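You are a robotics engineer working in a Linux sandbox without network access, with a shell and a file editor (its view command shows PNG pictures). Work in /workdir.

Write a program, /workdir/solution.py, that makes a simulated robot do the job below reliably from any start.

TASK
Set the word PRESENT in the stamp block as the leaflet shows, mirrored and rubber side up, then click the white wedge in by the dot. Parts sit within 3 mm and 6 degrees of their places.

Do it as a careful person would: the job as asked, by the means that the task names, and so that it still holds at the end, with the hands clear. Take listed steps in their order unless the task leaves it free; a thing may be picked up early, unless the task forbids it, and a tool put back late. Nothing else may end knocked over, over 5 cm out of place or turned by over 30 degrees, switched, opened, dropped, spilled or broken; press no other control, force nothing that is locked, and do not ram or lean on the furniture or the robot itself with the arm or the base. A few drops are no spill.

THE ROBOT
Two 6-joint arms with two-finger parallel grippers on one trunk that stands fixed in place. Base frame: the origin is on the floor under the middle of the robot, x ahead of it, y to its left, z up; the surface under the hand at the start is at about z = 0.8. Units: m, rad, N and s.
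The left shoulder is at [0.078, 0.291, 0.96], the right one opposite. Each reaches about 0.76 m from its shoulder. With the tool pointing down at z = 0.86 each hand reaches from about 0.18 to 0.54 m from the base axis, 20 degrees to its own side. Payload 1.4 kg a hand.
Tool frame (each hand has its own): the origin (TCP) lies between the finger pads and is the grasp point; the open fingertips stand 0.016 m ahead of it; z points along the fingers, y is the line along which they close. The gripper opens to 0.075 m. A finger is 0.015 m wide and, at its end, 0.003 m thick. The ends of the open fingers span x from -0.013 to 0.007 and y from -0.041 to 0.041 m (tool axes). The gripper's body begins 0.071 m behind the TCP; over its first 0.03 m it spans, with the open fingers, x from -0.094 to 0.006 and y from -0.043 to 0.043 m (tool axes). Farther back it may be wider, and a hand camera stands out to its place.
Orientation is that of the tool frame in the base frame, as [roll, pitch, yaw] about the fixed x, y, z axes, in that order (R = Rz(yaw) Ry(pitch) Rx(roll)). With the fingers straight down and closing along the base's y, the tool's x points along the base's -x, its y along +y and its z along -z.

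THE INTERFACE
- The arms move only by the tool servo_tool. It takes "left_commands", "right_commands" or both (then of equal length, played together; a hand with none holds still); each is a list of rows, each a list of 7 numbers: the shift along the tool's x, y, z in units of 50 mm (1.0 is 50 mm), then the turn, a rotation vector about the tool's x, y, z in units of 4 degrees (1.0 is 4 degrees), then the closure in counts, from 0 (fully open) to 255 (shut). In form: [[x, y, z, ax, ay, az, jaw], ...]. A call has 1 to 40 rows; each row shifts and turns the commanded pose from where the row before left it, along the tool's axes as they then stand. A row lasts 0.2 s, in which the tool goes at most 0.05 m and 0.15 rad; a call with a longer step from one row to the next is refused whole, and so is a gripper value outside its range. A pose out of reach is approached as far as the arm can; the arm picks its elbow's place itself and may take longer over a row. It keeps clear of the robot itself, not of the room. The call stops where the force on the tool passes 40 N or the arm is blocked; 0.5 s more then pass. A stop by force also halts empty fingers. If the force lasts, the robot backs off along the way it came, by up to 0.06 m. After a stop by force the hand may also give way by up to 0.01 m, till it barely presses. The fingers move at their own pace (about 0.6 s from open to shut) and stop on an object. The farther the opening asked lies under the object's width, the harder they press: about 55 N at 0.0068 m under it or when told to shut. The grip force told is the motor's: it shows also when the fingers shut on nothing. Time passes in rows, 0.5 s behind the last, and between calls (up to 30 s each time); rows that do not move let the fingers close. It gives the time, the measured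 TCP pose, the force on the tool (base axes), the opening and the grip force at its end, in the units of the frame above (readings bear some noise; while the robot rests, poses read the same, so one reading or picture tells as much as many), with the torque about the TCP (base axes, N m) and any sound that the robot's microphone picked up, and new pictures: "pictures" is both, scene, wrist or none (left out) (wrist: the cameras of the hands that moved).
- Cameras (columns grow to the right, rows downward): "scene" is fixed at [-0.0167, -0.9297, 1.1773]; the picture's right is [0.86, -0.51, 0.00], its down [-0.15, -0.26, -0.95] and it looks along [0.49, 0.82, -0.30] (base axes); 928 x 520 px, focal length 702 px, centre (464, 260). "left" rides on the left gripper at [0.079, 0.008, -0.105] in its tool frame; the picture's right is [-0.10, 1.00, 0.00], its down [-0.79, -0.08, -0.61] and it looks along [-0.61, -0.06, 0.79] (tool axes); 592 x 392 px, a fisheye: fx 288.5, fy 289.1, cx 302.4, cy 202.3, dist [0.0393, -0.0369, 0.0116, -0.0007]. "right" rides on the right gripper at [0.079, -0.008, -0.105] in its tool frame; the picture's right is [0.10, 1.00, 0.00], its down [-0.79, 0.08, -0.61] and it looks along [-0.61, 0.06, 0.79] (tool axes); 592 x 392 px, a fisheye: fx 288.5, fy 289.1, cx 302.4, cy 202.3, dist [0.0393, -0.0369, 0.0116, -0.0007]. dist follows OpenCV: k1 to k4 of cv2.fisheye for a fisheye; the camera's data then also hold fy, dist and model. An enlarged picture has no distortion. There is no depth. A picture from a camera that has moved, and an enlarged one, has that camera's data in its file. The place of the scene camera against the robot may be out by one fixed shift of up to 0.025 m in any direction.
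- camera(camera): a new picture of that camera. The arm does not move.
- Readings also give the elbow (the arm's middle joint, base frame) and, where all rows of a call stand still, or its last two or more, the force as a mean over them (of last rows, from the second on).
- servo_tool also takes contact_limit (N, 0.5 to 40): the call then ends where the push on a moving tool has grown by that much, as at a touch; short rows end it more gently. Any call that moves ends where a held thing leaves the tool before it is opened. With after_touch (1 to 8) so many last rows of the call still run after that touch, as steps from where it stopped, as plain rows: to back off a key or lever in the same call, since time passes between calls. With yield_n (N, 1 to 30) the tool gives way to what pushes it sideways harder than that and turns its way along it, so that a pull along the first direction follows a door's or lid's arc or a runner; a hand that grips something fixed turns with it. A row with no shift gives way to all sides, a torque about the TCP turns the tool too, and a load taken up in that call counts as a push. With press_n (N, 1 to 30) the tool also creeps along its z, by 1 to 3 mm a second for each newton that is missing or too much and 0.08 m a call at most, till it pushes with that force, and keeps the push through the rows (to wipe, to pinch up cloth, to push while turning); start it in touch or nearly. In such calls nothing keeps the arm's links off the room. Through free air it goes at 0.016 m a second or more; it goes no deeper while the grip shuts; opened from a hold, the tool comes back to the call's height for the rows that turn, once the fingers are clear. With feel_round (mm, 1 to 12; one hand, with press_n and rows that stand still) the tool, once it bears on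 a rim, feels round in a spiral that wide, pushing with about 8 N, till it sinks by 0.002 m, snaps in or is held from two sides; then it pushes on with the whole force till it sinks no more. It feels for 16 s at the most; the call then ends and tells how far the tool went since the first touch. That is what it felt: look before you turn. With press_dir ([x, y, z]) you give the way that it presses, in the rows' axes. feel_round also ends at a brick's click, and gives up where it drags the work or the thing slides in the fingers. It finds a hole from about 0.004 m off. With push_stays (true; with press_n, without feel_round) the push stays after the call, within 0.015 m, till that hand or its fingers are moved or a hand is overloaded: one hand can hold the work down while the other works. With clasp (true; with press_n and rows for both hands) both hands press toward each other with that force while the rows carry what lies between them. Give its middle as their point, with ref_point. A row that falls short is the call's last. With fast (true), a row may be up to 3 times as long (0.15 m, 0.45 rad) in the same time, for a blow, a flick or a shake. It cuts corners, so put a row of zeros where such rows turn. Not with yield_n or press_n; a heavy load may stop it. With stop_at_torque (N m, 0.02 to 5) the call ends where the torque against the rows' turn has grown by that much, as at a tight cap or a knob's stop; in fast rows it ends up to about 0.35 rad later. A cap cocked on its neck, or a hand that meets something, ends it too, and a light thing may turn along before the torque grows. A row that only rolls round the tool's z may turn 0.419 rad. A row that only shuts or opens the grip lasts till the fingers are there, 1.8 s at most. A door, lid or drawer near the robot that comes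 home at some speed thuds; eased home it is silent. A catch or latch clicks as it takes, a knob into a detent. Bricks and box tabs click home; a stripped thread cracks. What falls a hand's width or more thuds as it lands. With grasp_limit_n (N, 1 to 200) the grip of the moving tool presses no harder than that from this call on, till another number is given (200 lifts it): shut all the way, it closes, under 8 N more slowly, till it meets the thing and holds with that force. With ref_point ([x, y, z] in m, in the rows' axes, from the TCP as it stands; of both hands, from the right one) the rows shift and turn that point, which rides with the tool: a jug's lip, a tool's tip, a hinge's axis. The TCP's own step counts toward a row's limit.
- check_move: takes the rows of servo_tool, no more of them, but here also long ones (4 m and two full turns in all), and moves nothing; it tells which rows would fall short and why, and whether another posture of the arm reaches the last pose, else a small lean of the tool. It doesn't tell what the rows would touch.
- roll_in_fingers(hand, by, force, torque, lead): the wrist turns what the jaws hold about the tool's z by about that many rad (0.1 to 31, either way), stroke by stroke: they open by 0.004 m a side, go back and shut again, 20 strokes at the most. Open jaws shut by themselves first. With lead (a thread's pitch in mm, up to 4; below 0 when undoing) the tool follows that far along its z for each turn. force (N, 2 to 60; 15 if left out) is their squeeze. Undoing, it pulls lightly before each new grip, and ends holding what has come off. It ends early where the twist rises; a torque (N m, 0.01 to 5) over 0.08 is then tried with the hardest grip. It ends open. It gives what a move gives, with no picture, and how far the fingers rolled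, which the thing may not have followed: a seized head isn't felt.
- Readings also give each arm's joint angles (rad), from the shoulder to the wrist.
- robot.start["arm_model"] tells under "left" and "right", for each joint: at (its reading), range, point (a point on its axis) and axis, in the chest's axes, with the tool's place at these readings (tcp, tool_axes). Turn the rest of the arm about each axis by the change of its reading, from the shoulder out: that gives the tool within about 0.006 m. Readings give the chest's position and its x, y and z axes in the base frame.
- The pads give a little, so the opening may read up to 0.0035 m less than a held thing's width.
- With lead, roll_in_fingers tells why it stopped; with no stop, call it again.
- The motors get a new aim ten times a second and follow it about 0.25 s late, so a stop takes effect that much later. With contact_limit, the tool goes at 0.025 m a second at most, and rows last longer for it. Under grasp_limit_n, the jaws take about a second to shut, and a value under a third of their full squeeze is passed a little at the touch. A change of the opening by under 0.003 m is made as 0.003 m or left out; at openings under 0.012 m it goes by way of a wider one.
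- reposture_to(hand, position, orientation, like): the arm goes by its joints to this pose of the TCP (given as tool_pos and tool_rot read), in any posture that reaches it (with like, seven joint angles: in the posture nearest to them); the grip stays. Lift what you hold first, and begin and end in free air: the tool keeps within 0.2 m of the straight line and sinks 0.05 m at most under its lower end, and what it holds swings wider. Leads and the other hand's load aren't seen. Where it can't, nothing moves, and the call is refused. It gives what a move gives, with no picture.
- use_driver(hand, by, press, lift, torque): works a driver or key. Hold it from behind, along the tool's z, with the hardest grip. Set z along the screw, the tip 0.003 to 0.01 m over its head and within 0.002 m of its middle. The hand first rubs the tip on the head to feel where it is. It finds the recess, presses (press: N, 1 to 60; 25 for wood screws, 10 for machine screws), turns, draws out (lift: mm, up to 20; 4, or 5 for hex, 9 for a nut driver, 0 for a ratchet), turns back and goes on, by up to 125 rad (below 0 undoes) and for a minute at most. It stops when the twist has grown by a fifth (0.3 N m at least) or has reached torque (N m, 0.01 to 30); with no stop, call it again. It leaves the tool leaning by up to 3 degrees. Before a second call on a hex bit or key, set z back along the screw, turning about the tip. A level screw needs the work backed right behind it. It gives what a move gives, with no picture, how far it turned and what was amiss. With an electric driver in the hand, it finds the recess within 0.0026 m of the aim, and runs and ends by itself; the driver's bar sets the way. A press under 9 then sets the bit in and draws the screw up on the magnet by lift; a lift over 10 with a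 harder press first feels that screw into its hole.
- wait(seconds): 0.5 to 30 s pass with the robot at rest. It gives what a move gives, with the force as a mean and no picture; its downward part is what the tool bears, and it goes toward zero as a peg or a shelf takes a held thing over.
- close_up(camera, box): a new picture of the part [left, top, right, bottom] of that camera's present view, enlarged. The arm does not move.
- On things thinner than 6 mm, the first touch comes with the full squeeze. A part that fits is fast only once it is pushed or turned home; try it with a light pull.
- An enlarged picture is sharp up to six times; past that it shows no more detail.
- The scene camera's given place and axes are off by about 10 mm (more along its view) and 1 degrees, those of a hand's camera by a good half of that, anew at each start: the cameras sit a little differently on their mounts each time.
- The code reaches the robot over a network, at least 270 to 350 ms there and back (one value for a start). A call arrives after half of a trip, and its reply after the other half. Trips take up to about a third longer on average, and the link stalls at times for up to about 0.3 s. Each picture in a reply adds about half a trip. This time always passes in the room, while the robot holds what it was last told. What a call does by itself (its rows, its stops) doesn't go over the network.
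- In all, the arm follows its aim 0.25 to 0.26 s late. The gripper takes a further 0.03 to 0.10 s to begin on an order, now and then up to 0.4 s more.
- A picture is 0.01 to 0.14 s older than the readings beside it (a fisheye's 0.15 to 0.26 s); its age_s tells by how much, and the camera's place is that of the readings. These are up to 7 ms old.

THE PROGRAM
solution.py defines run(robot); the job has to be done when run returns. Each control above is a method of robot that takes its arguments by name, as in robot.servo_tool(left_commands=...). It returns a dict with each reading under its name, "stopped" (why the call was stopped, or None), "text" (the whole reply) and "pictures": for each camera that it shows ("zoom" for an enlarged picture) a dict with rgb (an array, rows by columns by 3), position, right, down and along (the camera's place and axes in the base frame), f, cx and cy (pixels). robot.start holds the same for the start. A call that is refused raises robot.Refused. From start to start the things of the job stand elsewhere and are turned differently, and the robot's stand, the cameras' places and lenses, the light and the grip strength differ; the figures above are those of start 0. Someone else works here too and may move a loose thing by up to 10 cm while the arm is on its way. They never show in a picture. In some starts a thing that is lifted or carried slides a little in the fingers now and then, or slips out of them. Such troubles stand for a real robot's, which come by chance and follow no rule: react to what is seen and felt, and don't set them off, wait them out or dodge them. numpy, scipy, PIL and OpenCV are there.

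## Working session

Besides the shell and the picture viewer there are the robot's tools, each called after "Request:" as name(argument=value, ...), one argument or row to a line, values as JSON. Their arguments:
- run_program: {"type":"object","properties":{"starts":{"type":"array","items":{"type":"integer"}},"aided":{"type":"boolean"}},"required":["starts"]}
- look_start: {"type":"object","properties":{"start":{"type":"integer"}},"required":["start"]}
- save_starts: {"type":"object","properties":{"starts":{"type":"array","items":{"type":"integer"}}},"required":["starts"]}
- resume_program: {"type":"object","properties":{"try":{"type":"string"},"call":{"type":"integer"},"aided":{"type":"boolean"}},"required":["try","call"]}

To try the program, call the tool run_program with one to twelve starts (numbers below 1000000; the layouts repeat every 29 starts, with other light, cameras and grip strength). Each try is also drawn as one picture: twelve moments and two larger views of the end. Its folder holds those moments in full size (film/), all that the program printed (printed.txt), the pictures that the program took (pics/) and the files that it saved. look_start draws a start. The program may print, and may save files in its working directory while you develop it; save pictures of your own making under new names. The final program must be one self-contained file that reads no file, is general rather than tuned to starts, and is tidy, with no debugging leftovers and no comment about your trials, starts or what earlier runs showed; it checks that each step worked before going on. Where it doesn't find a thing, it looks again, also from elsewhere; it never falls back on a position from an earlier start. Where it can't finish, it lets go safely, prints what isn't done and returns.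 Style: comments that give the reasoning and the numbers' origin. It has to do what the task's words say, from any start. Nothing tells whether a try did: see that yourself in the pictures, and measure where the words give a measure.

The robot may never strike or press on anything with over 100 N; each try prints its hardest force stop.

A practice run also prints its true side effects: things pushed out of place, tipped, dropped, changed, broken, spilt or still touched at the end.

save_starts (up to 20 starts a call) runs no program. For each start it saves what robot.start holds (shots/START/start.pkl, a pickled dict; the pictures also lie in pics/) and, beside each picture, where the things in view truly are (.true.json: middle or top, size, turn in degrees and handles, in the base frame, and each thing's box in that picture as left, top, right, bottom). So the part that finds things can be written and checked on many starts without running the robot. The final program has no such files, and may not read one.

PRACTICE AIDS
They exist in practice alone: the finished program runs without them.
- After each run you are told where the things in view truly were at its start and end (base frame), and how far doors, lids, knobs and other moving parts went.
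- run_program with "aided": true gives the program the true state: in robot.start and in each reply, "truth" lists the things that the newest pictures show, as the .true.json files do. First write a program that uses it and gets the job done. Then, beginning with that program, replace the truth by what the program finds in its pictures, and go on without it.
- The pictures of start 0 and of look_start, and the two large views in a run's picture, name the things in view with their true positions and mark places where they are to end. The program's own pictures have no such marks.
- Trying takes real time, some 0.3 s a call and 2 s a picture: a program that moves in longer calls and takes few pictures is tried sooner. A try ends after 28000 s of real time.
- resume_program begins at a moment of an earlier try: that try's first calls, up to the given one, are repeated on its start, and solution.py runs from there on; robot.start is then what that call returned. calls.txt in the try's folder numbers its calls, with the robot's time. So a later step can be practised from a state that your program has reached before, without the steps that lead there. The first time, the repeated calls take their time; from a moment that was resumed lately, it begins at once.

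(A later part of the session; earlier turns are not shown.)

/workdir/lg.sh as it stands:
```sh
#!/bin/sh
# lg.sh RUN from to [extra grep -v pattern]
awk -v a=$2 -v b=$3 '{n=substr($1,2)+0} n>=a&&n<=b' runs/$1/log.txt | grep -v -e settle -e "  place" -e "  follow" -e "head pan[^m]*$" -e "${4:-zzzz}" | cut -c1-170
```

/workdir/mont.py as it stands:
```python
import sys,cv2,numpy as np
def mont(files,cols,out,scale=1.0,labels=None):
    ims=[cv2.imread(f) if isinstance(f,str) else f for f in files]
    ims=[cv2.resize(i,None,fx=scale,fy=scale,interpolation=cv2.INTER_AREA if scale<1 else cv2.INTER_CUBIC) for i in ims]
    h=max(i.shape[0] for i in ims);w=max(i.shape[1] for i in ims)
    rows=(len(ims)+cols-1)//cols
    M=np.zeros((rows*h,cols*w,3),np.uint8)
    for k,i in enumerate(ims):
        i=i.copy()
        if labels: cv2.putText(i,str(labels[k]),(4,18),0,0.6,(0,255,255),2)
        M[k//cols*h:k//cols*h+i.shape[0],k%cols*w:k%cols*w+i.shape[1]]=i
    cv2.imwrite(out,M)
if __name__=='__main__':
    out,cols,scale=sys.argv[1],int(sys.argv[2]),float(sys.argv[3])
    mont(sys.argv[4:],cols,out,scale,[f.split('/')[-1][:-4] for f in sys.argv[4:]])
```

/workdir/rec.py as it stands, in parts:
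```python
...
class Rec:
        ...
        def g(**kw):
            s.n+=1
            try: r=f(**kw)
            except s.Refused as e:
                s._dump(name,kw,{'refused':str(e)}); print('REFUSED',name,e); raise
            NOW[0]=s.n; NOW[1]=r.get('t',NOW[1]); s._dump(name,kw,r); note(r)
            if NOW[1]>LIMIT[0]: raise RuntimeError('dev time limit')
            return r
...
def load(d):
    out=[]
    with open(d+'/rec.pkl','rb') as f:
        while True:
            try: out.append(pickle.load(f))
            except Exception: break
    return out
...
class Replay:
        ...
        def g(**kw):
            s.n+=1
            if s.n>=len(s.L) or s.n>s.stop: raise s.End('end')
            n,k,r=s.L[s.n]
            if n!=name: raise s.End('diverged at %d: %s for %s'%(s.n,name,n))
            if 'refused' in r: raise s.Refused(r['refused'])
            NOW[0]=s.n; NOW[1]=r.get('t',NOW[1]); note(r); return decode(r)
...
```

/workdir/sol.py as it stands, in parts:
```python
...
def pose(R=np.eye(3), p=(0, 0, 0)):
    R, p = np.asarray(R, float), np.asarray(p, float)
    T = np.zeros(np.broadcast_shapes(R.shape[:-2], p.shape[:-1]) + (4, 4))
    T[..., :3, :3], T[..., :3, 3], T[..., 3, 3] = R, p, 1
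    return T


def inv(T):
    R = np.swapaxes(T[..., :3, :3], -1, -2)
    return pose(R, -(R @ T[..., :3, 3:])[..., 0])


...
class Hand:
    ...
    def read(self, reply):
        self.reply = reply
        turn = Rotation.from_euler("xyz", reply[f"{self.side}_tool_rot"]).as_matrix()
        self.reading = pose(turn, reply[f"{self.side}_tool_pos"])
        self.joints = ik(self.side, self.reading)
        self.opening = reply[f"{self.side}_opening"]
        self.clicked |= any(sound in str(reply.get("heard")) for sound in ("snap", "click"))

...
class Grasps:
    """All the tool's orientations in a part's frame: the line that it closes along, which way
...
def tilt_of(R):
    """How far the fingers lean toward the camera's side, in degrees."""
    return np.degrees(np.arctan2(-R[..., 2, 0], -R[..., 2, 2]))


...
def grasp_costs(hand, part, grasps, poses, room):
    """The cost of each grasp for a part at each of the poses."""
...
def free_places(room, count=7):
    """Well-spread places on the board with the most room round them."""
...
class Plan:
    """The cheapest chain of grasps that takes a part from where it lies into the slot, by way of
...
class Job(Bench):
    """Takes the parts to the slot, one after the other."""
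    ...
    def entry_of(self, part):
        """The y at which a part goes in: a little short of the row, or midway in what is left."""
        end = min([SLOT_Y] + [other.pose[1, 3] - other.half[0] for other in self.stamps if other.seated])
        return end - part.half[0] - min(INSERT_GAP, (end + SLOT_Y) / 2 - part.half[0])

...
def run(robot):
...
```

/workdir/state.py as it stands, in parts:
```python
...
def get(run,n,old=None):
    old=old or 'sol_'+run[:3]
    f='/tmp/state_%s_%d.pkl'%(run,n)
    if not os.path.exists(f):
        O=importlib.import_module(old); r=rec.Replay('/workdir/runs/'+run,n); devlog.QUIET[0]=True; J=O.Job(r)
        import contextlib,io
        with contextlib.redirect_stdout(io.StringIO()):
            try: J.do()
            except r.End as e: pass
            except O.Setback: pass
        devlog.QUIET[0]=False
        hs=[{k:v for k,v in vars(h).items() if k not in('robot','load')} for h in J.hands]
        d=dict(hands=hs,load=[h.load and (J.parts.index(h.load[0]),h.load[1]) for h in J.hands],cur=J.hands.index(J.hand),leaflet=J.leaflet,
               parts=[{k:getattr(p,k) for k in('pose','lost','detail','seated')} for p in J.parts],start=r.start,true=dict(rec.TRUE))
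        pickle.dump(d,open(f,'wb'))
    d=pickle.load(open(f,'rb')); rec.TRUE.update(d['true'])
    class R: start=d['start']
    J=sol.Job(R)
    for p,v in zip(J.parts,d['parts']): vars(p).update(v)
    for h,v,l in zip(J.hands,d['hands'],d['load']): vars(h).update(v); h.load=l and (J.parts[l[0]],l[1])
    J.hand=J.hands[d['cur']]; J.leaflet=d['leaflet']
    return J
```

View /workdir/m1.png

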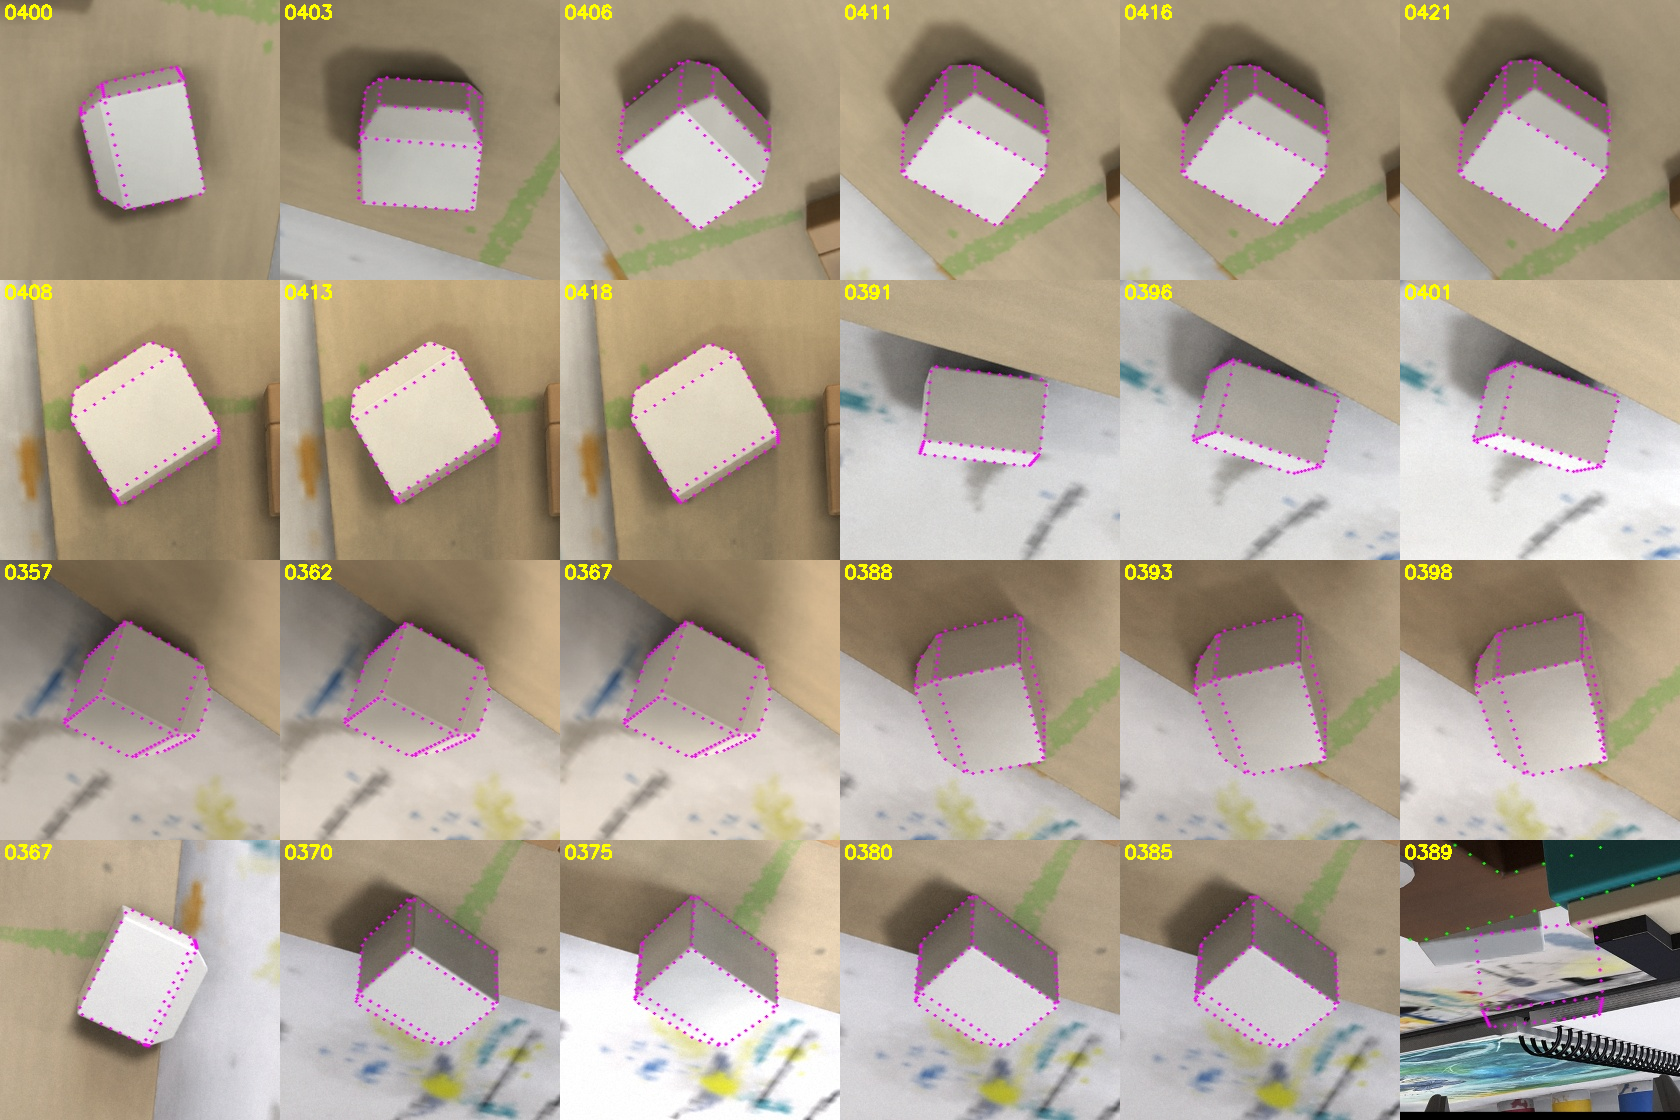

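View /workdir/m2.png

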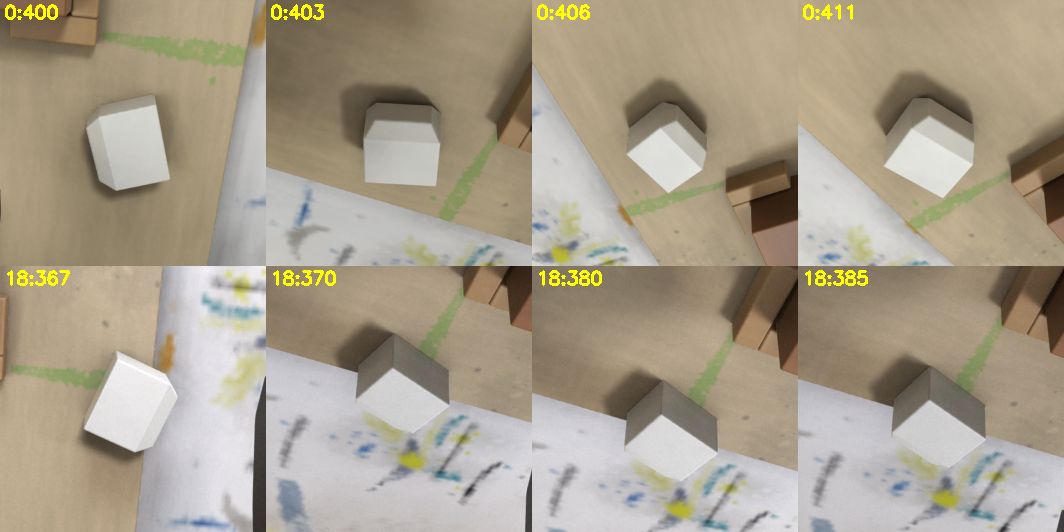

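```bash
cd /workdir; python3 - <<'E'
s=open('state.py').read()
s=s.replace("J=O.Job(r)\n","JS=[]; oj=O.Job\n        O.Job=lambda r:(JS.append(oj(r)),JS[-1])[1]\n")
s=s.replace("try: J.do()","try: O.run(r) if int(run[:3])>10 else O.Job(r).do()")
s=s.replace("        devlog.QUIET[0]=False\n","        devlog.QUIET[0]=False; J=JS[0]; O.Job=oj\n")
open('state.py','w').write(s)
E
cat > y1.py <<'E'
import state,sys
state.get(sys.argv[1],int(sys.argv[2]))
E
(python3 y1.py 011_start0 406; python3 y1.py 011_start3 408; python3 y1.py 011_start7 391) & (python3 y1.py 011_start21 357; python3 y1.py 011_start12 388; python3 y1.py 011_start18 370); wait; ls /tmp/state_011*
```

```text
/tmp/state_011_start0_406.pkl
/tmp/state_011_start12_388.pkl
/tmp/state_011_start18_370.pkl
/tmp/state_011_start21_357.pkl
/tmp/state_011_start3_408.pkl
/tmp/state_011_start7_391.pkl
```

```bash
cd /workdir; cat > y2.py <<'E'
import state,sys,time,sol
from sol import *
from devlog import describe
CASES=[('011_start0',406),('011_start3',408),('011_start7',391),('011_start21',357),('011_start12',388),('011_start18',370)]
if __name__=='__main__':
  for run,n in CASES:
    J=state.get(run,n); p=J.wedge; print(run,'pos',(p.pose[:3,3]*1e3).round(),'x',p.pose[:3,0].round(2),'y',p.pose[:3,1].round(2),'z',p.pose[:3,2].round(2),'block',inv(J.hand.base)[:2,3].round(3))
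    rooms=[J.room(p,h) for h in J.hands]; g=Grasps(p,[])
    for h,room in zip(J.hands,rooms):
        c=grasp_costs(h,p,g,p.pose[None],room)[0]
        print('  ',h.side,[(int(g.lines[k]),int(tilt_of(p.pose[:3,:3]@g.turns[k])),round(float(c[k]),1)) for k in np.flatnonzero(np.isfinite(c))][::2])
    print('  free',(free_places(rooms[0])[:,:2]*1e3).round().tolist())
    try: P=Plan(J.hands,p,J.entry_of(p),rooms,[])
    except Setback as e: print('  ',e)
E
python3 y2.py
```

```text
011_start0 pos [  43. -121.  -16.] x [-0. -0.  1.] y [ 0.3  -0.95 -0.  ] z [0.95 0.3  0.  ] block [0.506 0.037]
   left []
   right [(1, 20, 0.3), (1, 30, 0.3), (1, 40, 0.4), (1, 50, 0.6)]
  free [[-110.0, -200.0], [-110.0, -140.0], [-110.0, -80.0], [-110.0, 60.0], [-110.0, 120.0], [-60.0, -170.0], [-20.0, 160.0]]
   no grasp reaches the wedge
011_start3 pos [ 57. -91. -16.] x [-0.04  0.07 -1.  ] y [-0.9  -0.44  0.01] z [-0.43  0.9   0.08] block [0.498 0.082]
   left [(1, 30, 0.6), (2, 49, 1.4)]
   right [(2, 49, 1.4), (2, 39, 1.1), (2, 29, 1.0)]
  free [[-110.0, -200.0], [-110.0, -140.0], [-110.0, -80.0], [-110.0, 60.0], [-110.0, 120.0], [-60.0, -170.0], [-20.0, 160.0]]
   no grasp reaches the wedge
011_start7 pos [  92. -149.  -25.] x [-0.53 -0.11 -0.84] y [ 0.21 -0.98 -0.  ] z [-0.82 -0.18  0.54] block [ 0.587 -0.085]
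   left []
   right [(1, 27, 0.1), (1, 37, 0.1), (1, 47, 0.3)]
  free [[-110.0, -200.0], [-110.0, -140.0], [-110.0, -80.0], [-110.0, 60.0], [-110.0, 120.0], [-60.0, -170.0], [-20.0, 160.0]]
   no grasp reaches the wedge
011_start21 pos [  83. -129.  -20.] x [-0.62 -0.06 -0.78] y [ 0.78  0.08 -0.62] z [ 0.1  -0.99 -0.01] block [ 0.452 -0.013]
   left []
   right [(2, 51, 0.9), (2, 16, 0.7), (2, 26, 0.7), (2, 36, 0.7), (2, 46, 0.8)]
  free [[-110.0, -200.0], [-110.0, -140.0], [-110.0, -80.0], [-110.0, 60.0], [-110.0, 120.0], [-60.0, -170.0], [-20.0, 160.0]]
   no grasp reaches the wedge
011_start12 pos [  63. -115.  -17.] x [ 0.  0. -1.] y [-0.64 -0.77 -0.  ] z [-0.77  0.64 -0.  ] block [0.458 0.088]
   left [(1, 25, 0.3), (1, 35, 0.4), (1, 45, 0.6)]
   right [(1, -15, 0.5), (1, 40, 0.5), (1, 50, 0.7), (2, 45, 1.0), (2, 35, 0.9), (2, 25, 0.8)]
  free [[-110.0, -200.0], [-110.0, -140.0], [-110.0, -80.0], [-110.0, 60.0], [-110.0, 120.0], [-60.0, -170.0], [-20.0, 160.0]]
   no grasp reaches the wedge
011_start18 pos [ 71. -99. -16.] x [-0. -0. -1.] y [-0.34 -0.94  0.  ] z [-0.94  0.34  0.  ] block [0.505 0.041]
   left [(1, 39, 0.5), (1, 49, 0.6)]
   right [(1, 29, 0.4), (1, 39, 0.5), (1, 49, 0.6), (2, 39, 0.8), (2, 29, 0.7)]
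  free [[-110.0, -190.0], [-110.0, -130.0], [-110.0, -70.0], [-110.0, 60.0], [-110.0, 120.0], [-60.0, -160.0], [-20.0, -200.0]]
   no grasp reaches the wedge
```

```bash
cd /workdir; ./lg.sh 011_start14 335 460 "seat [TNESRP]"; echo; ./lg.sh 011_start25 405 555 "seat [TNESRP]"
```

```text
[335 551] inspect wedge right 0.65 rival 0.63 (-110.3 -79.9 -15.2) yaw 129 tilt 78 ERR [-0.3  1.1 -1.2] dyaw 159 ttilt 0 
[338 558] inspect wedge right 0.62 rival 0.57 (-111.1 -81.1 -13.2) yaw 150 tilt 0 ERR [-1.1 -0.1  0.8] dyaw 180 ttilt 0 
[338 558] plan wedge 1.80 right [ 0. -1.  0.] tilt 20 [-0.005 -0.009 30.   ]
[341 563] check wedge 0.79 1.2 (-111.3 -80.4 -12.5) yaw 150 tilt 0 ERR [-1.3  0.6  1.5] dyaw -180 ttilt 0 
[345 568] check wedge 0.78 1.1 (-110.9 -81.2 -12.9) yaw 151 tilt 1 ERR [-0.9 -0.2  1.1] dyaw -179 ttilt 0 
[346 570] grip wedge 20.8 of 22.0 60.1
[349 572] load wedge 0.68 [0.  0.2 0. ] -1.0 (-110.9 -81.2 16.4) yaw 150 tilt 1 ERR [-0.9 -0.2  1.4] dyaw -180 ttilt 0 
[349 572] destination 1.53 True (0.0 -61.1 3.0) yaw -90 tilt 0 tilt 21
[352 579] load wedge 0.63 [ 0.7 -0.2  0.9] 117.0 (-0.6 -61.1 33.3) yaw -90 tilt 7 ERR [-0.6 -0.1 -0.7] dyaw 180 ttilt 0 
[356 585] load wedge 0.72 [ 0.6  0.1 -2.7] -205.0 (-0.8 -63.3 18.1) yaw -90 tilt 12 ERR [-0.8 -1.3  2.1] dyaw 180 ttilt 7 
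[359 589] load wedge 0.63 [-2.2  0.   0.2] -489.0 (-0.1 -60.8 4.9) yaw -90 tilt 28 ERR [-0.1 -0.8  2.9] dyaw -179 ttilt 4 
[359 589] SETBACK the wedge has slid too far in the fingers
[362 592] load wedge 0.73 [ 2.2  0.  -0. ] 487.0 (-0.0 -61.9 28.9) yaw -91 tilt 0 ERR [-0.  -2.9  1.9] dyaw -180 ttilt 4 
[365 597] load wedge 0.62 [-0.2  0.  -0.3] -192.0 (-112.6 -196.3 8.8) yaw -90 tilt 11 ERR [-0.6 -2.3  2.8] dyaw 180 ttilt 4 
[371 607] inspect wedge right 0.71 rival 0.67 (-111.7 -198.6 -15.3) yaw -91 tilt 3 ERR [-0.7  0.4 -1.3] dyaw 180 ttilt 0 
[374 612] inspect wedge right 0.80 rival 0.64 (-111.4 -199.4 -13.0) yaw -91 tilt 0 ERR [-0.4 -0.4  1. ] dyaw -180 ttilt 0 
[374 612] plan wedge 1.81 right [ 0. -1.  0.] tilt 20 [ 0.109 -0.001 30.   ]
[377 619] check wedge 0.64 0.8 (-110.8 -198.9 -12.8) yaw -91 tilt 0 ERR [0.2 0.1 1.2] dyaw -180 ttilt 0 
[381 624] check wedge 0.62 0.5 (-110.8 -198.7 -12.9) yaw -91 tilt 1 ERR [0.2 0.3 1.1] dyaw -180 ttilt 0 
[382 626] grip wedge 20.8 of 22.0 60.1
[385 628] load wedge 0.58 [ 1.7 -0.1 -2.5] -310.0 (-110.8 -202.4 18.6) yaw -91 tilt 17 ERR [ 0.2 -3.4  2.6] dyaw -180 ttilt 0 
[385 628] destination 3.82 False (-110.0 -200.0 -14.0) yaw -150 tilt 0 tilt 3
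[388 633] load wedge 0.64 [ 0.1  0.2 -0.1] 2.0 (-109.6 -199.8 8.0) yaw -150 tilt 0 ERR [-1.6 -0.8  3. ] dyaw 180 ttilt 17 
[396 648] inspect wedge right 0.79 rival 0.75 (-113.5 -200.8 -13.9) yaw -149 tilt 0 ERR [-0.5 -0.8  0.1] dyaw -179 ttilt 0 
[399 652] inspect wedge right 0.83 rival 0.74 (-113.4 -201.1 -13.4) yaw -149 tilt 0 ERR [-0.4 -1.1  0.6] dyaw -179 ttilt 0 
[399 652] plan wedge 1.80 right [ 0. -1.  0.] tilt 20 [ 0.013 -0.022 30.   ]
[402 660] check wedge 0.82 1.2 (-113.4 -200.5 -12.6) yaw -149 tilt 0 ERR [-0.4 -0.5  1.4] dyaw -179 ttilt 0 
[406 664] check wedge 0.77 0.8 (-112.9 -200.4 -13.1) yaw -150 tilt 0 ERR [ 0.1 -0.4  0.9] dyaw -180 ttilt 0 
[407 667] grip wedge 20.8 of 22.0 59.6
[410 669] load wedge 0.66 [0.1 0.  0. ] 2.0 (-113.5 -200.9 17.1) yaw -150 tilt 0 ERR [-0.5  0.1  1.1] dyaw -180 ttilt 1 
[410 669] destination 1.74 True (0.0 -61.1 3.0) yaw -90 tilt 0 tilt 20
[413 674] load wedge 0.67 [ 0.1  0.1 -0.1] 5.0 (0.4 -62.2 33.0) yaw -90 tilt 0 ERR [ 0.4 -1.2  1. ] dyaw -180 ttilt 1 
[417 679] load wedge 0.63 [ 0.  -0.1 -0.1] 1.0 (-2.3 -61.9 12.2) yaw -90 tilt 1 ERR [-0.3 -0.9  1.2] dyaw 180 ttilt 1 
[420 683] load wedge 0.56 [-0.1  0.  -0.1] -1.0 (-0.5 -61.9 3.3) yaw -90 tilt 0 ERR [0.5 0.1 1.3] dyaw 180 ttilt 1 
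[420 683] down [-0.5 -0.9 -6.7] [0. 0. 0.] [-0.1 -0.1 -0. ] [1.9, 1.2, 4.8]
[424 688] seat wedge 0.79 rival 0.74 (-0.3 -61.8 2.9) yaw -90 tilt 0 ERR [0.7 0.2 0.9] dyaw 180 ttilt 0 
[424 688] press 0.6289964392037446 right (-1.2 -61.2 26.9) yaw -30 tilt 175
[429 700] pressed 14 [  0.805 -62.97   10.392] [-0.3, 4.4, 11.3] None
[430 703] pressed 22 [  2.114 -62.619   8.409] [-4.4, 1.6, 20.5] None
[431 706] pressed 30 [  3.293 -62.075   6.266] [-10.9, -1.5, 25.9] None
[435 710] seat wedge 0.73 rival 0.73 (-0.4 -61.5 0.6) yaw -90 tilt 0 ERR [-0.4 -0.5  0.6] dyaw 177 ttilt 0 
[439 717] inspect wedge right 0.78 rival 0.76 (-0.2 -60.7 0.9) yaw 93 tilt 0 ERR [-0.2  0.3  0.9] dyaw -0 ttilt 0 
[442 724] inspect wedge right 0.75 rival 0.70 (-0.1 -60.6 0.8) yaw -87 tilt 0 ERR [-0.1  0.4  0.8] dyaw 180 ttilt 0 
[445 730] inspect wedge right 0.76 rival 0.60 (-0.1 -60.4 1.2) yaw 93 tilt 0 ERR [-0.1  0.6  1.2] dyaw 0 ttilt 0 
[445 730] press 0.6755269939103623 right (-1.2 -61.2 26.9) yaw -30 tilt 175
[450 744] pressed 14 [  2.16  -61.314  10.392] [0.9, 2.8, 11.3] None
[451] ODD None {'heard': 'snap'}
[451 747] pressed 22 [  2.693 -61.817   7.842] [-4.9, 0.7, 20.0] snap
[455 751] seat wedge 0.76 rival 0.71 (-0.3 -61.5 0.6) yaw 92 tilt 0 ERR [-0.3 -0.5  0.6] dyaw -1 ttilt 0 

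[406 660] inspect wedge left 0.86 rival 0.65 (-113.1 57.8 -13.5) yaw -149 tilt 0 ERR [-0.1 -0.2  0.5] dyaw -0 ttilt 0 
[406 660] plan wedge 1.40 right [ 0. -1.  0.] tilt 15 [ 0.025 -0.041 30.   ]
[410 672] check wedge 0.81 0.9 (-113.4 57.2 -13.4) yaw -149 tilt 0 ERR [-0.4 -0.8  0.6] dyaw 0 ttilt 0 
[414 677] check wedge 0.84 0.2 (-113.3 57.2 -13.3) yaw -148 tilt 0 ERR [-0.3 -0.8  0.7] dyaw 1 ttilt 0 
[415 680] grip wedge 20.8 of 22.0 55.7
[418 682] load wedge 0.50 [0.  0.1 0. ] 1.0 (-114.0 57.7 13.5) yaw -148 tilt 1 ERR [ 0.  -0.3  0.5] dyaw 1 ttilt 0 
[418 682] destination 3.40 False (-110.0 -200.0 -14.0) yaw 120 tilt 0 tilt 15
[421 688] load wedge 0.59 [ 0.6 -0.  -1.1] -139.0 (-110.1 -197.7 8.8) yaw 120 tilt 8 ERR [-0.1  0.3  0.8] dyaw 0 ttilt 0 
[427 697] inspect wedge right 0.81 rival 0.73 (-110.9 -200.1 -14.1) yaw -60 tilt 0 ERR [ 0.1 -0.1 -0.1] dyaw -179 ttilt 0 
[427 697] plan wedge 1.40 right [0. 1. 0.] tilt 15 [ 0.019  0.011 30.   ]
[430 701] check wedge 0.84 0.9 (-111.1 -199.8 -13.3) yaw -60 tilt 0 ERR [-0.1  0.2  0.7] dyaw -179 ttilt 0 
[434 706] check wedge 0.81 0.1 (-111.1 -199.7 -13.4) yaw -60 tilt 0 ERR [-0.1  0.3  0.6] dyaw -179 ttilt 0 
[435 708] grip wedge 20.8 of 22.0 55.0
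[438 710] load wedge 0.59 [-2.2  0.   2.9] -4.0 (-109.4 -202.7 13.5) yaw -60 tilt 0 ERR [ 0.6 -2.7 -2.5] dyaw -179 ttilt 0 
[438 710] destination 0.60 True (0.0 -61.4 3.0) yaw 90 tilt 0 tilt 15
[441 718] load wedge 0.44 [ 0.3 -0.  -0.5] 209.0 (1.5 -64.7 34.5) yaw 90 tilt 12 ERR [-0.5  1.3 -0.5] dyaw -179 ttilt 0 
[441 718] SETBACK the wedge has slid too far in the fingers
[444 721] load wedge 0.56 [ 1.6 -0.2 -1.7] 32.0 (2.5 -64.9 58.5) yaw 90 tilt 2 ERR [-0.5  0.1  0.5] dyaw 180 ttilt 0 
[447 726] load wedge 0.55 [-2.  -0.1  2.4] -27.0 (-110.5 -193.4 7.1) yaw 90 tilt 2 ERR [-0.5  3.6 -1.9] dyaw -180 ttilt 2 
[453 736] inspect wedge right 0.76 rival 0.66 (-116.2 -196.9 -18.3) yaw 92 tilt 14 ERR [-3.2  3.1 -4.3] dyaw 179 ttilt 0 
[453 736] plan wedge 3.84 right [0. 1. 0.] tilt 13 [ 3.242  0.213 30.   ]
[456 741] check wedge 0.63 2.4 (-116.3 -195.7 -16.9) yaw 95 tilt 14 ERR [-3.3  4.3 -2.9] dyaw -178 ttilt 0 
[460 746] check wedge 0.53 0.8 (-116.2 -195.3 -16.6) yaw 97 tilt 14 ERR [-3.2  4.7 -2.6] dyaw -176 ttilt 0 
[461 748] grip wedge 21.3 of 22.0 55.0
[464 750] load wedge 0.64 [ 2.9  0.1 -1.6] 254.0 (-114.1 -198.7 13.8) yaw 97 tilt 6 ERR [-2.1  1.3 -2.2] dyaw -179 ttilt 3 
[464 750] destination 3.40 False (-110.0 -200.0 -14.0) yaw 0 tilt 0 tilt 15
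[467 756] load wedge 0.63 [ 0.  -0.1 -0.1] 1.0 (-110.9 -197.4 8.7) yaw 0 tilt 0 ERR [ 2.1  0.6 -1.3] dyaw -180 ttilt 3 
[473 766] inspect wedge right 0.76 rival 0.64 (-111.7 -200.2 -14.0) yaw -179 tilt 0 ERR [ 0.3 -0.2 -0. ] dyaw 1 ttilt 0 
[473 766] plan wedge 1.40 right [ 0. -1.  0.] tilt 15 [-0.     0.024 30.   ]
[476 770] check wedge 0.81 0.7 (-111.6 -200.8 -13.7) yaw -180 tilt 0 ERR [ 0.4 -0.8  0.3] dyaw 0 ttilt 0 
[480 775] check wedge 0.82 0.9 (-111.2 -200.1 -13.9) yaw -180 tilt 1 ERR [ 0.8 -0.1  0.1] dyaw 0 ttilt 0 
[481 778] grip wedge 20.8 of 22.0 55.6
[484 780] load wedge 0.44 [ 0.  0. -0.] 1.0 (-111.9 -200.5 16.1) yaw -180 tilt 1 ERR [ 0.1 -0.5  0.1] dyaw 0 ttilt 0 
[484 780] destination 3.40 False (-110.0 -200.0 -14.0) yaw 120 tilt 0 tilt 15
[487 785] load wedge 0.64 [-2.2  0.1  2.7] -19.0 (-109.8 -200.9 5.6) yaw 120 tilt 1 ERR [ 1.2 -2.9 -2.4] dyaw 0 ttilt 1 
[493 794] inspect wedge right 0.82 rival 0.72 (-110.5 -199.7 -14.1) yaw -59 tilt 0 ERR [ 0.5 -0.7 -0.1] dyaw -179 ttilt 0 
[493 794] plan wedge 1.40 right [0. 1. 0.] tilt 15 [ 0.001  0.    30.   ]
[496 799] check wedge 0.83 1.0 (-110.8 -199.5 -13.2) yaw -60 tilt 0 ERR [ 0.2 -0.5  0.8] dyaw -180 ttilt 0 
[500 803] check wedge 0.81 0.2 (-110.8 -199.6 -13.2) yaw -59 tilt 1 ERR [ 0.2 -0.6  0.8] dyaw -179 ttilt 0 
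[501 806] grip wedge 20.8 of 22.0 54.9
[504 808] load wedge 0.58 [ 1.7 -0.  -2. ] -145.0 (-112.2 -198.1 17.9) yaw -60 tilt 9 ERR [-1.2  1.9  1.9] dyaw -180 ttilt 0 
[504 808] destination 3.40 False (-110.0 -200.0 -14.0) yaw -0 tilt 0 tilt 7
[507 813] load wedge 0.58 [-0.1  0.   0. ] -2.0 (-110.2 -198.4 8.4) yaw -0 tilt 0 ERR [-2.2 -0.4  2.4] dyaw 180 ttilt 8 
[515 825] inspect wedge right 0.76 rival 0.66 (-110.0 -198.8 -14.0) yaw 180 tilt 0 ERR [0.  0.2 0. ] dyaw -0 ttilt 0 
[515 825] plan wedge 1.40 right [ 0. -1.  0.] tilt 15 [ 0.     0.032 30.   ]
[518 830] check wedge 0.82 0.8 (-110.0 -199.4 -13.5) yaw 180 tilt 0 ERR [-0.  -0.4  0.5] dyaw -0 ttilt 0 
[522 834] check wedge 0.83 0.8 (-109.5 -199.3 -13.9) yaw 180 tilt 1 ERR [ 0.5 -0.3  0.1] dyaw -0 ttilt 0 
[523 837] grip wedge 20.8 of 22.0 54.4
[526 839] load wedge 0.47 [-0. -0.  0.] 1.0 (-109.9 -201.1 15.7) yaw 180 tilt 1 ERR [ 0.1 -0.1 -0.3] dyaw -0 ttilt 0 
[526 839] destination 1.31 True (0.0 -61.4 3.0) yaw -90 tilt 0 tilt 15
[529 845] load wedge 0.68 [ 0.1  0.  -0. ] 1.0 (1.6 -63.1 34.2) yaw -90 tilt 0 ERR [-0.4 -1.1  1.2] dyaw 1 ttilt 1 
[533 849] load wedge 0.62 [-0. -0. -0.] -2.0 (0.9 -61.5 14.8) yaw -90 tilt 0 ERR [-0.1 -0.5  0.8] dyaw 0 ttilt 1 
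[536 853] load wedge 0.58 [-0.  0. -0.] -1.0 (-0.2 -61.7 2.5) yaw -90 tilt 0 ERR [-0.2 -0.7  0.5] dyaw 0 ttilt 1 
[536 853] down [-0.1 -0.3 -7.5] [0. 0. 0.] [-0.1 -0.1  0.1] [-3.3, -1.5, 0.6]
[540 858] seat wedge 0.79 rival 0.73 (-0.2 -62.1 3.0) yaw -90 tilt 0 ERR [-0.2 -1.1  1. ] dyaw 0 ttilt 0 
[540 858] press 0.3214805809258424 right (-1.4 -61.9 26.9) yaw 180 tilt 175
[546 871] pressed 14 [  2.367 -60.049  10.36 ] [5.1, 1.7, 11.7] None
[547] ODD None {'heard': 'snap'}
[547 875] pressed 22 [  3.608 -60.868   7.522] [-3.0, -0.5, 17.3] snap
[551 878] seat wedge 0.77 rival 0.76 (0.0 -60.3 1.0) yaw -90 tilt 0 ERR [0.  1.7 1. ] dyaw 0 ttilt 0 
```

```bash
cd /workdir; python3 mont.py m1.png 6 1 runs/011_start14/dbg/0{349,352,356,359,362,365,385,388,410,417,420,424}.jpg runs/011_start25/dbg/0{418,421,438,441,444,447,453,464,484,487,504,551}.jpg
```

```text
(no output)
```

View /workdir/m1.png

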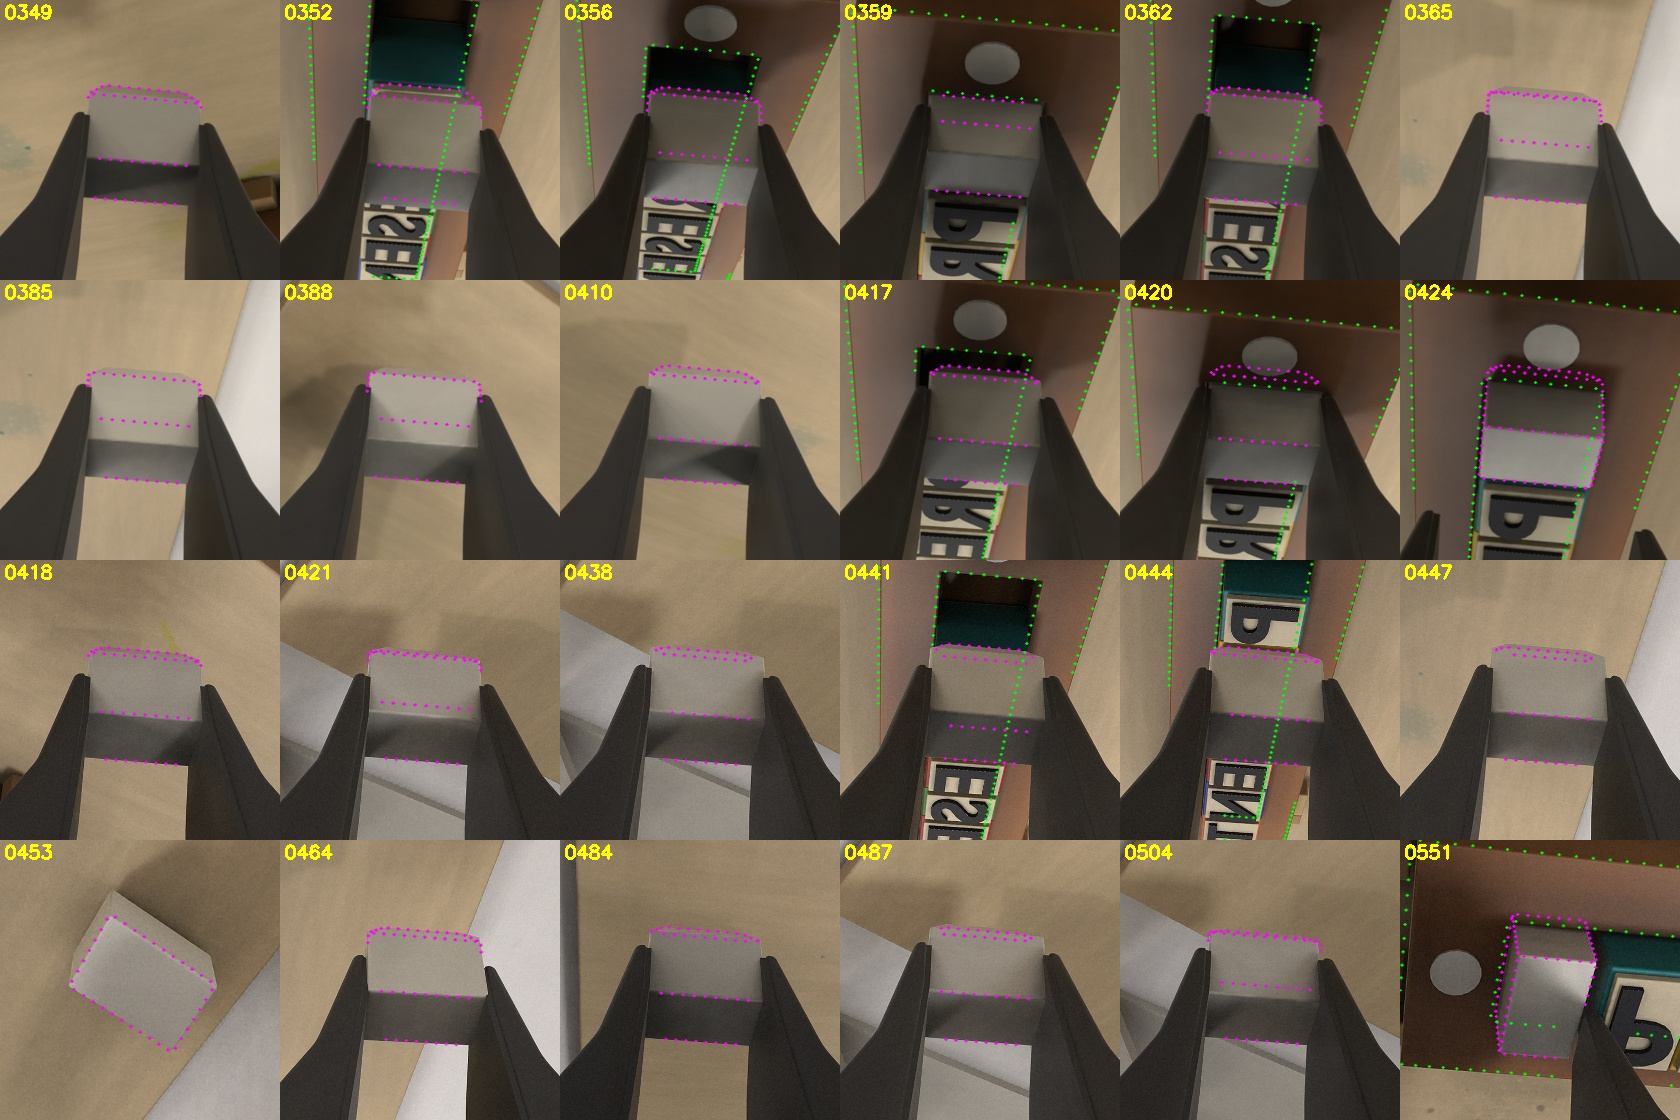

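```bash
cd /workdir; cat cases.py; cat w9.py | head -40; python3 - <<'E'
import rec
L=rec.load('runs/011_start14')
for k in (429,430,431,450,451): print(k,L[k][0],{a:b for a,b in L[k][1].items() if 'commands' not in a},L[k][2]['text'][:700],'\n')
print([t for t in L[435][2]['truth'] if 'wedge' in t['name']])
print([t for t in L[455][2]['truth'] if 'wedge' in t['name']])
print([t for t in L[424][2]['truth'] if 'wedge' in t['name']])
E
```

```text
import pickle,rec,numpy as np,os,data
import sol
from sol import *
PARTS={c:Part(n,c,w) for n,c,w in WORD+SPARES}
def cases(run,kinds=None):
    d='/workdir/runs/'+run; L=rec.load(d); f=open(d+('/dbg2' if os.path.exists(d+'/dbg2') else '/dbg')+'/cases.pkl','rb'); B=data.block(int(run.split('start')[1]))
    while True:
        try: c=pickle.load(f)
        except EOFError: return
        for k in range(c['n'],max(0,c['n']-3),-1):
            bl=[t for t in L[k][2].get('truth',[]) if t['name']=='stamp block']
            if bl: B=np.array(bl[0]['centre'])+[0,0,.012]; break
        if kinds and c['kind'] not in kinds: continue
        r=rec.decode(L[c['n']][2]); V=View(list(r['pictures'].values())[0],c['pose'],c['fingers']); V.board_colour=c['board']
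        tt=[t for t in r.get('truth',[]) if t['name'].startswith(c['colour']+' letter' if c['colour'] else 'locking')]
        tt=[dict(t,c=np.array(t['centre'])-B) for t in tt]; c['truth']=min(tt,key=lambda t:norm(t['c']-c['T'][:3,3]),default=None)
        c['view']=V; c['part']=PARTS[c['colour']]; c['run']=run; yield c
import pickle,glob,numpy as np
from sol import *
np.set_printoptions(precision=2,suppress=True,linewidth=200)
D=[]
for f in sorted(glob.glob('/tmp/moves_010*')):
  A=pickle.load(open(f,'rb'))
  for side in ('left','right'): D.append([m for m in A if m['side']==side and m['step'] and not m['o'] and (m['n']<290 or '21' not in f)])
def ev(half,mid0,gain,cart=0):
    E=[]
    for M in D:
        mid=mid0.copy(); b=np.zeros(6)
        for m in M:
            q=m['q0'].copy(); side=m['side']
            for c in m['cmds']: q=np.clip(q,c-mid-half,c-mid+half)
            free=('insert' not in m['fr'] or (m['tool'][2,3]>0.0275)) and 'put_down' not in m['fr']
            P,Q=fk(side,q),fk(side,m['q']); e=np.r_[Q[:3,3]-P[:3,3],Rotation.from_matrix(Q[:3,:3]@P[:3,:3].T).as_rotvec()]
            if not free or norm(e[:3])>.008: continue
            if 'straight' in m['fr'] or 'settle' in m['fr']: E.append(e-b)
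            mid+=gain*(q-m['q']).clip(-.015,.015); b+=cart*(e-b)
    E=np.array(E)*1e3; return len(E),np.sqrt((E**2).mean(0)),E.mean(0)
print('old',ev(LAG,LAG_MIDDLE,0))
H=np.array([4.5,15.3,9,9.5,10,6.8])/1e3; M0=np.array([0,-2,0,0,0,0])/1e3
for g in (0,.1,.2,.35,.5,.7,1): print(g,ev(H,M0,g))
for g in (.2,.4,.7): print('cart',g,ev(H,M0,0,g))
for k in range(6):
  for s in(.8,1.2): h=H.copy(); h[k]*=s; print(k,s,ev(h,M0,.35)[1])
429 servo_tool {'press_n': 14} t: 699.6
left_tool_pos: [0.2348, 0.3296, 1.0318]
left_tool_rot: [3.131, 0.14, -3.135]
left_force: [1.0, -0.5, 0.4]
left_mean force: [0.37, 0.08, 0.12]
left_torque: [0.01, -0.02, -0.01]
left_opening: 0.0746
left_grip_force: 0.2
left_joint angles: [-0.143, -0.297, 0.0, 1.855, 1.445, 1.562, -0.134]
left_elbow: [0.003, 0.2919, 1.2119]
right_tool_pos: [0.4517, 0.0352, 0.8651]
right_tool_rot: [-3.098, -0.143, -0.552]
right_force: [-0.3, 4.4, 11.3]
right_mean force: [1.54, 3.97, 8.41]
right_torque: [-0.05, 0.23, 0.03]
right_opening: 0.0
right_grip_force: 46.3
right_joint angles: [0.834, 0.951, 0.0, 0.922, 1.197, 1.703, -1.765]
right_elbow: [0.218, -0.126, 1.1131]
right joints allow a turn about the 

430 servo_tool {'press_n': 22} t: 702.9
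left_tool_pos: [0.2348, 0.3296, 1.0318]
left_tool_rot: [3.131, 0.14, -3.135]
left_force: [0.6, -0.1, 0.1]
left_mean force: [0.08, 0.01, 0.05]
left_torque: [0.01, 0.0, 0.01]
left_opening: 0.0746
left_grip_force: 0.1
left_joint angles: [-0.143, -0.297, 0.0, 1.855, 1.445, 1.562, -0.134]
left_elbow: [0.003, 0.2919, 1.2119]
right_tool_pos: [0.4527, 0.0355, 0.8632]
right_tool_rot: [-3.087, -0.154, -0.551]
right_force: [-4.4, 1.6, 20.5]
right_mean force: [-3.1, 2.53, 17.87]
right_torque: [0.0, 0.4, 0.02]
right_opening: 0.0
right_grip_force: 46.1
right_joint angles: [0.836, 0.942, 0.0, 0.951, 1.166, 1.712, -1.765]
right_elbow: [0.2171, -0.1268, 1.1149]
right joints allow a turn about the to 

431 servo_tool {'press_n': 30} t: 706.2
left_tool_pos: [0.2347, 0.3296, 1.0319]
left_tool_rot: [3.131, 0.14, -3.135]
left_force: [0.1, 0.5, 0.3]
left_mean force: [0.15, -0.06, 0.15]
left_torque: [-0.04, -0.03, -0.03]
left_opening: 0.0746
left_grip_force: 0.1
left_joint angles: [-0.143, -0.297, 0.0, 1.855, 1.445, 1.562, -0.134]
left_elbow: [0.003, 0.2919, 1.2119]
right_tool_pos: [0.4537, 0.0361, 0.8611]
right_tool_rot: [-3.084, -0.162, -0.55]
right_force: [-10.9, -1.5, 25.9]
right_mean force: [-8.15, -0.14, 24.93]
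right_torque: [-0.08, 0.49, 0.04]
right_opening: 0.0
right_grip_force: 45.0
right_joint angles: [0.838, 0.942, 0.0, 0.963, 1.15, 1.721, -1.765]
right_elbow: [0.216, -0.1259, 1.1151]
right joints allow a turn abou 

450 servo_tool {'press_n': 14} t: 743.9
left_tool_pos: [0.2346, 0.3297, 1.0319]
left_tool_rot: [3.131, 0.14, -3.135]
left_force: [0.0, 0.6, 0.4]
left_mean force: [0.21, 0.06, 0.13]
left_torque: [0.0, 0.02, 0.01]
left_opening: 0.0746
left_grip_force: 0.0
left_joint angles: [-0.143, -0.298, 0.0, 1.855, 1.445, 1.562, -0.134]
left_elbow: [0.003, 0.2919, 1.2119]
right_tool_pos: [0.4548, 0.0373, 0.8649]
right_tool_rot: [-3.088, -0.131, -0.548]
right_force: [0.9, 2.8, 11.3]
right_mean force: [2.11, 3.7, 8.17]
right_torque: [0.02, 0.25, -0.03]
right_opening: 0.0
right_grip_force: 43.6
right_joint angles: [0.827, 0.96, 0.0, 0.908, 1.196, 1.688, -1.775]
right_elbow: [0.22, -0.126, 1.112]
right joints allow a turn about the tool's z 

451 servo_tool {'press_n': 22} t: 747.1
left_tool_pos: [0.2346, 0.3297, 1.0319]
left_tool_rot: [3.131, 0.14, -3.135]
left_force: [0.0, 0.2, -0.1]
left_mean force: [0.26, -0.07, -0.09]
left_torque: [0.02, 0.03, 0.0]
left_opening: 0.0746
left_grip_force: 0.1
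left_joint angles: [-0.143, -0.298, 0.0, 1.855, 1.445, 1.562, -0.134]
left_elbow: [0.003, 0.2919, 1.2119]
right_tool_pos: [0.4551, 0.0369, 0.8624]
right_tool_rot: [-3.086, -0.143, -0.546]
right_force: [-4.9, 0.7, 20.0]
right_mean force: [-3.18, 1.03, 17.79]
right_torque: [0.06, 0.38, 0.02]
right_opening: 0.0
right_grip_force: 43.2
right_joint angles: [0.831, 0.953, 0.0, 0.932, 1.173, 1.7, -1.775]
right_elbow: [0.2191, -0.126, 1.113]
right joints allow a turn about the t 

[{'name': 'locking wedge', 'centre': [0.456, 0.03, 0.833], 'size': [0.014, 0.022, 0.02], 'yaw': 93.0, 'tilt': 0, 'foot_top_z': [0.823, 0.843]}]
[{'name': 'locking wedge', 'centre': [0.457, 0.03, 0.833], 'size': [0.014, 0.022, 0.02], 'yaw': 93.0, 'tilt': 0, 'foot_top_z': [0.823, 0.844]}]
[{'name': 'locking wedge', 'centre': [0.454, 0.029, 0.835], 'size': [0.014, 0.022, 0.02], 'yaw': 90.0, 'tilt': 0, 'foot_top_z': [0.824, 0.845]}]
```

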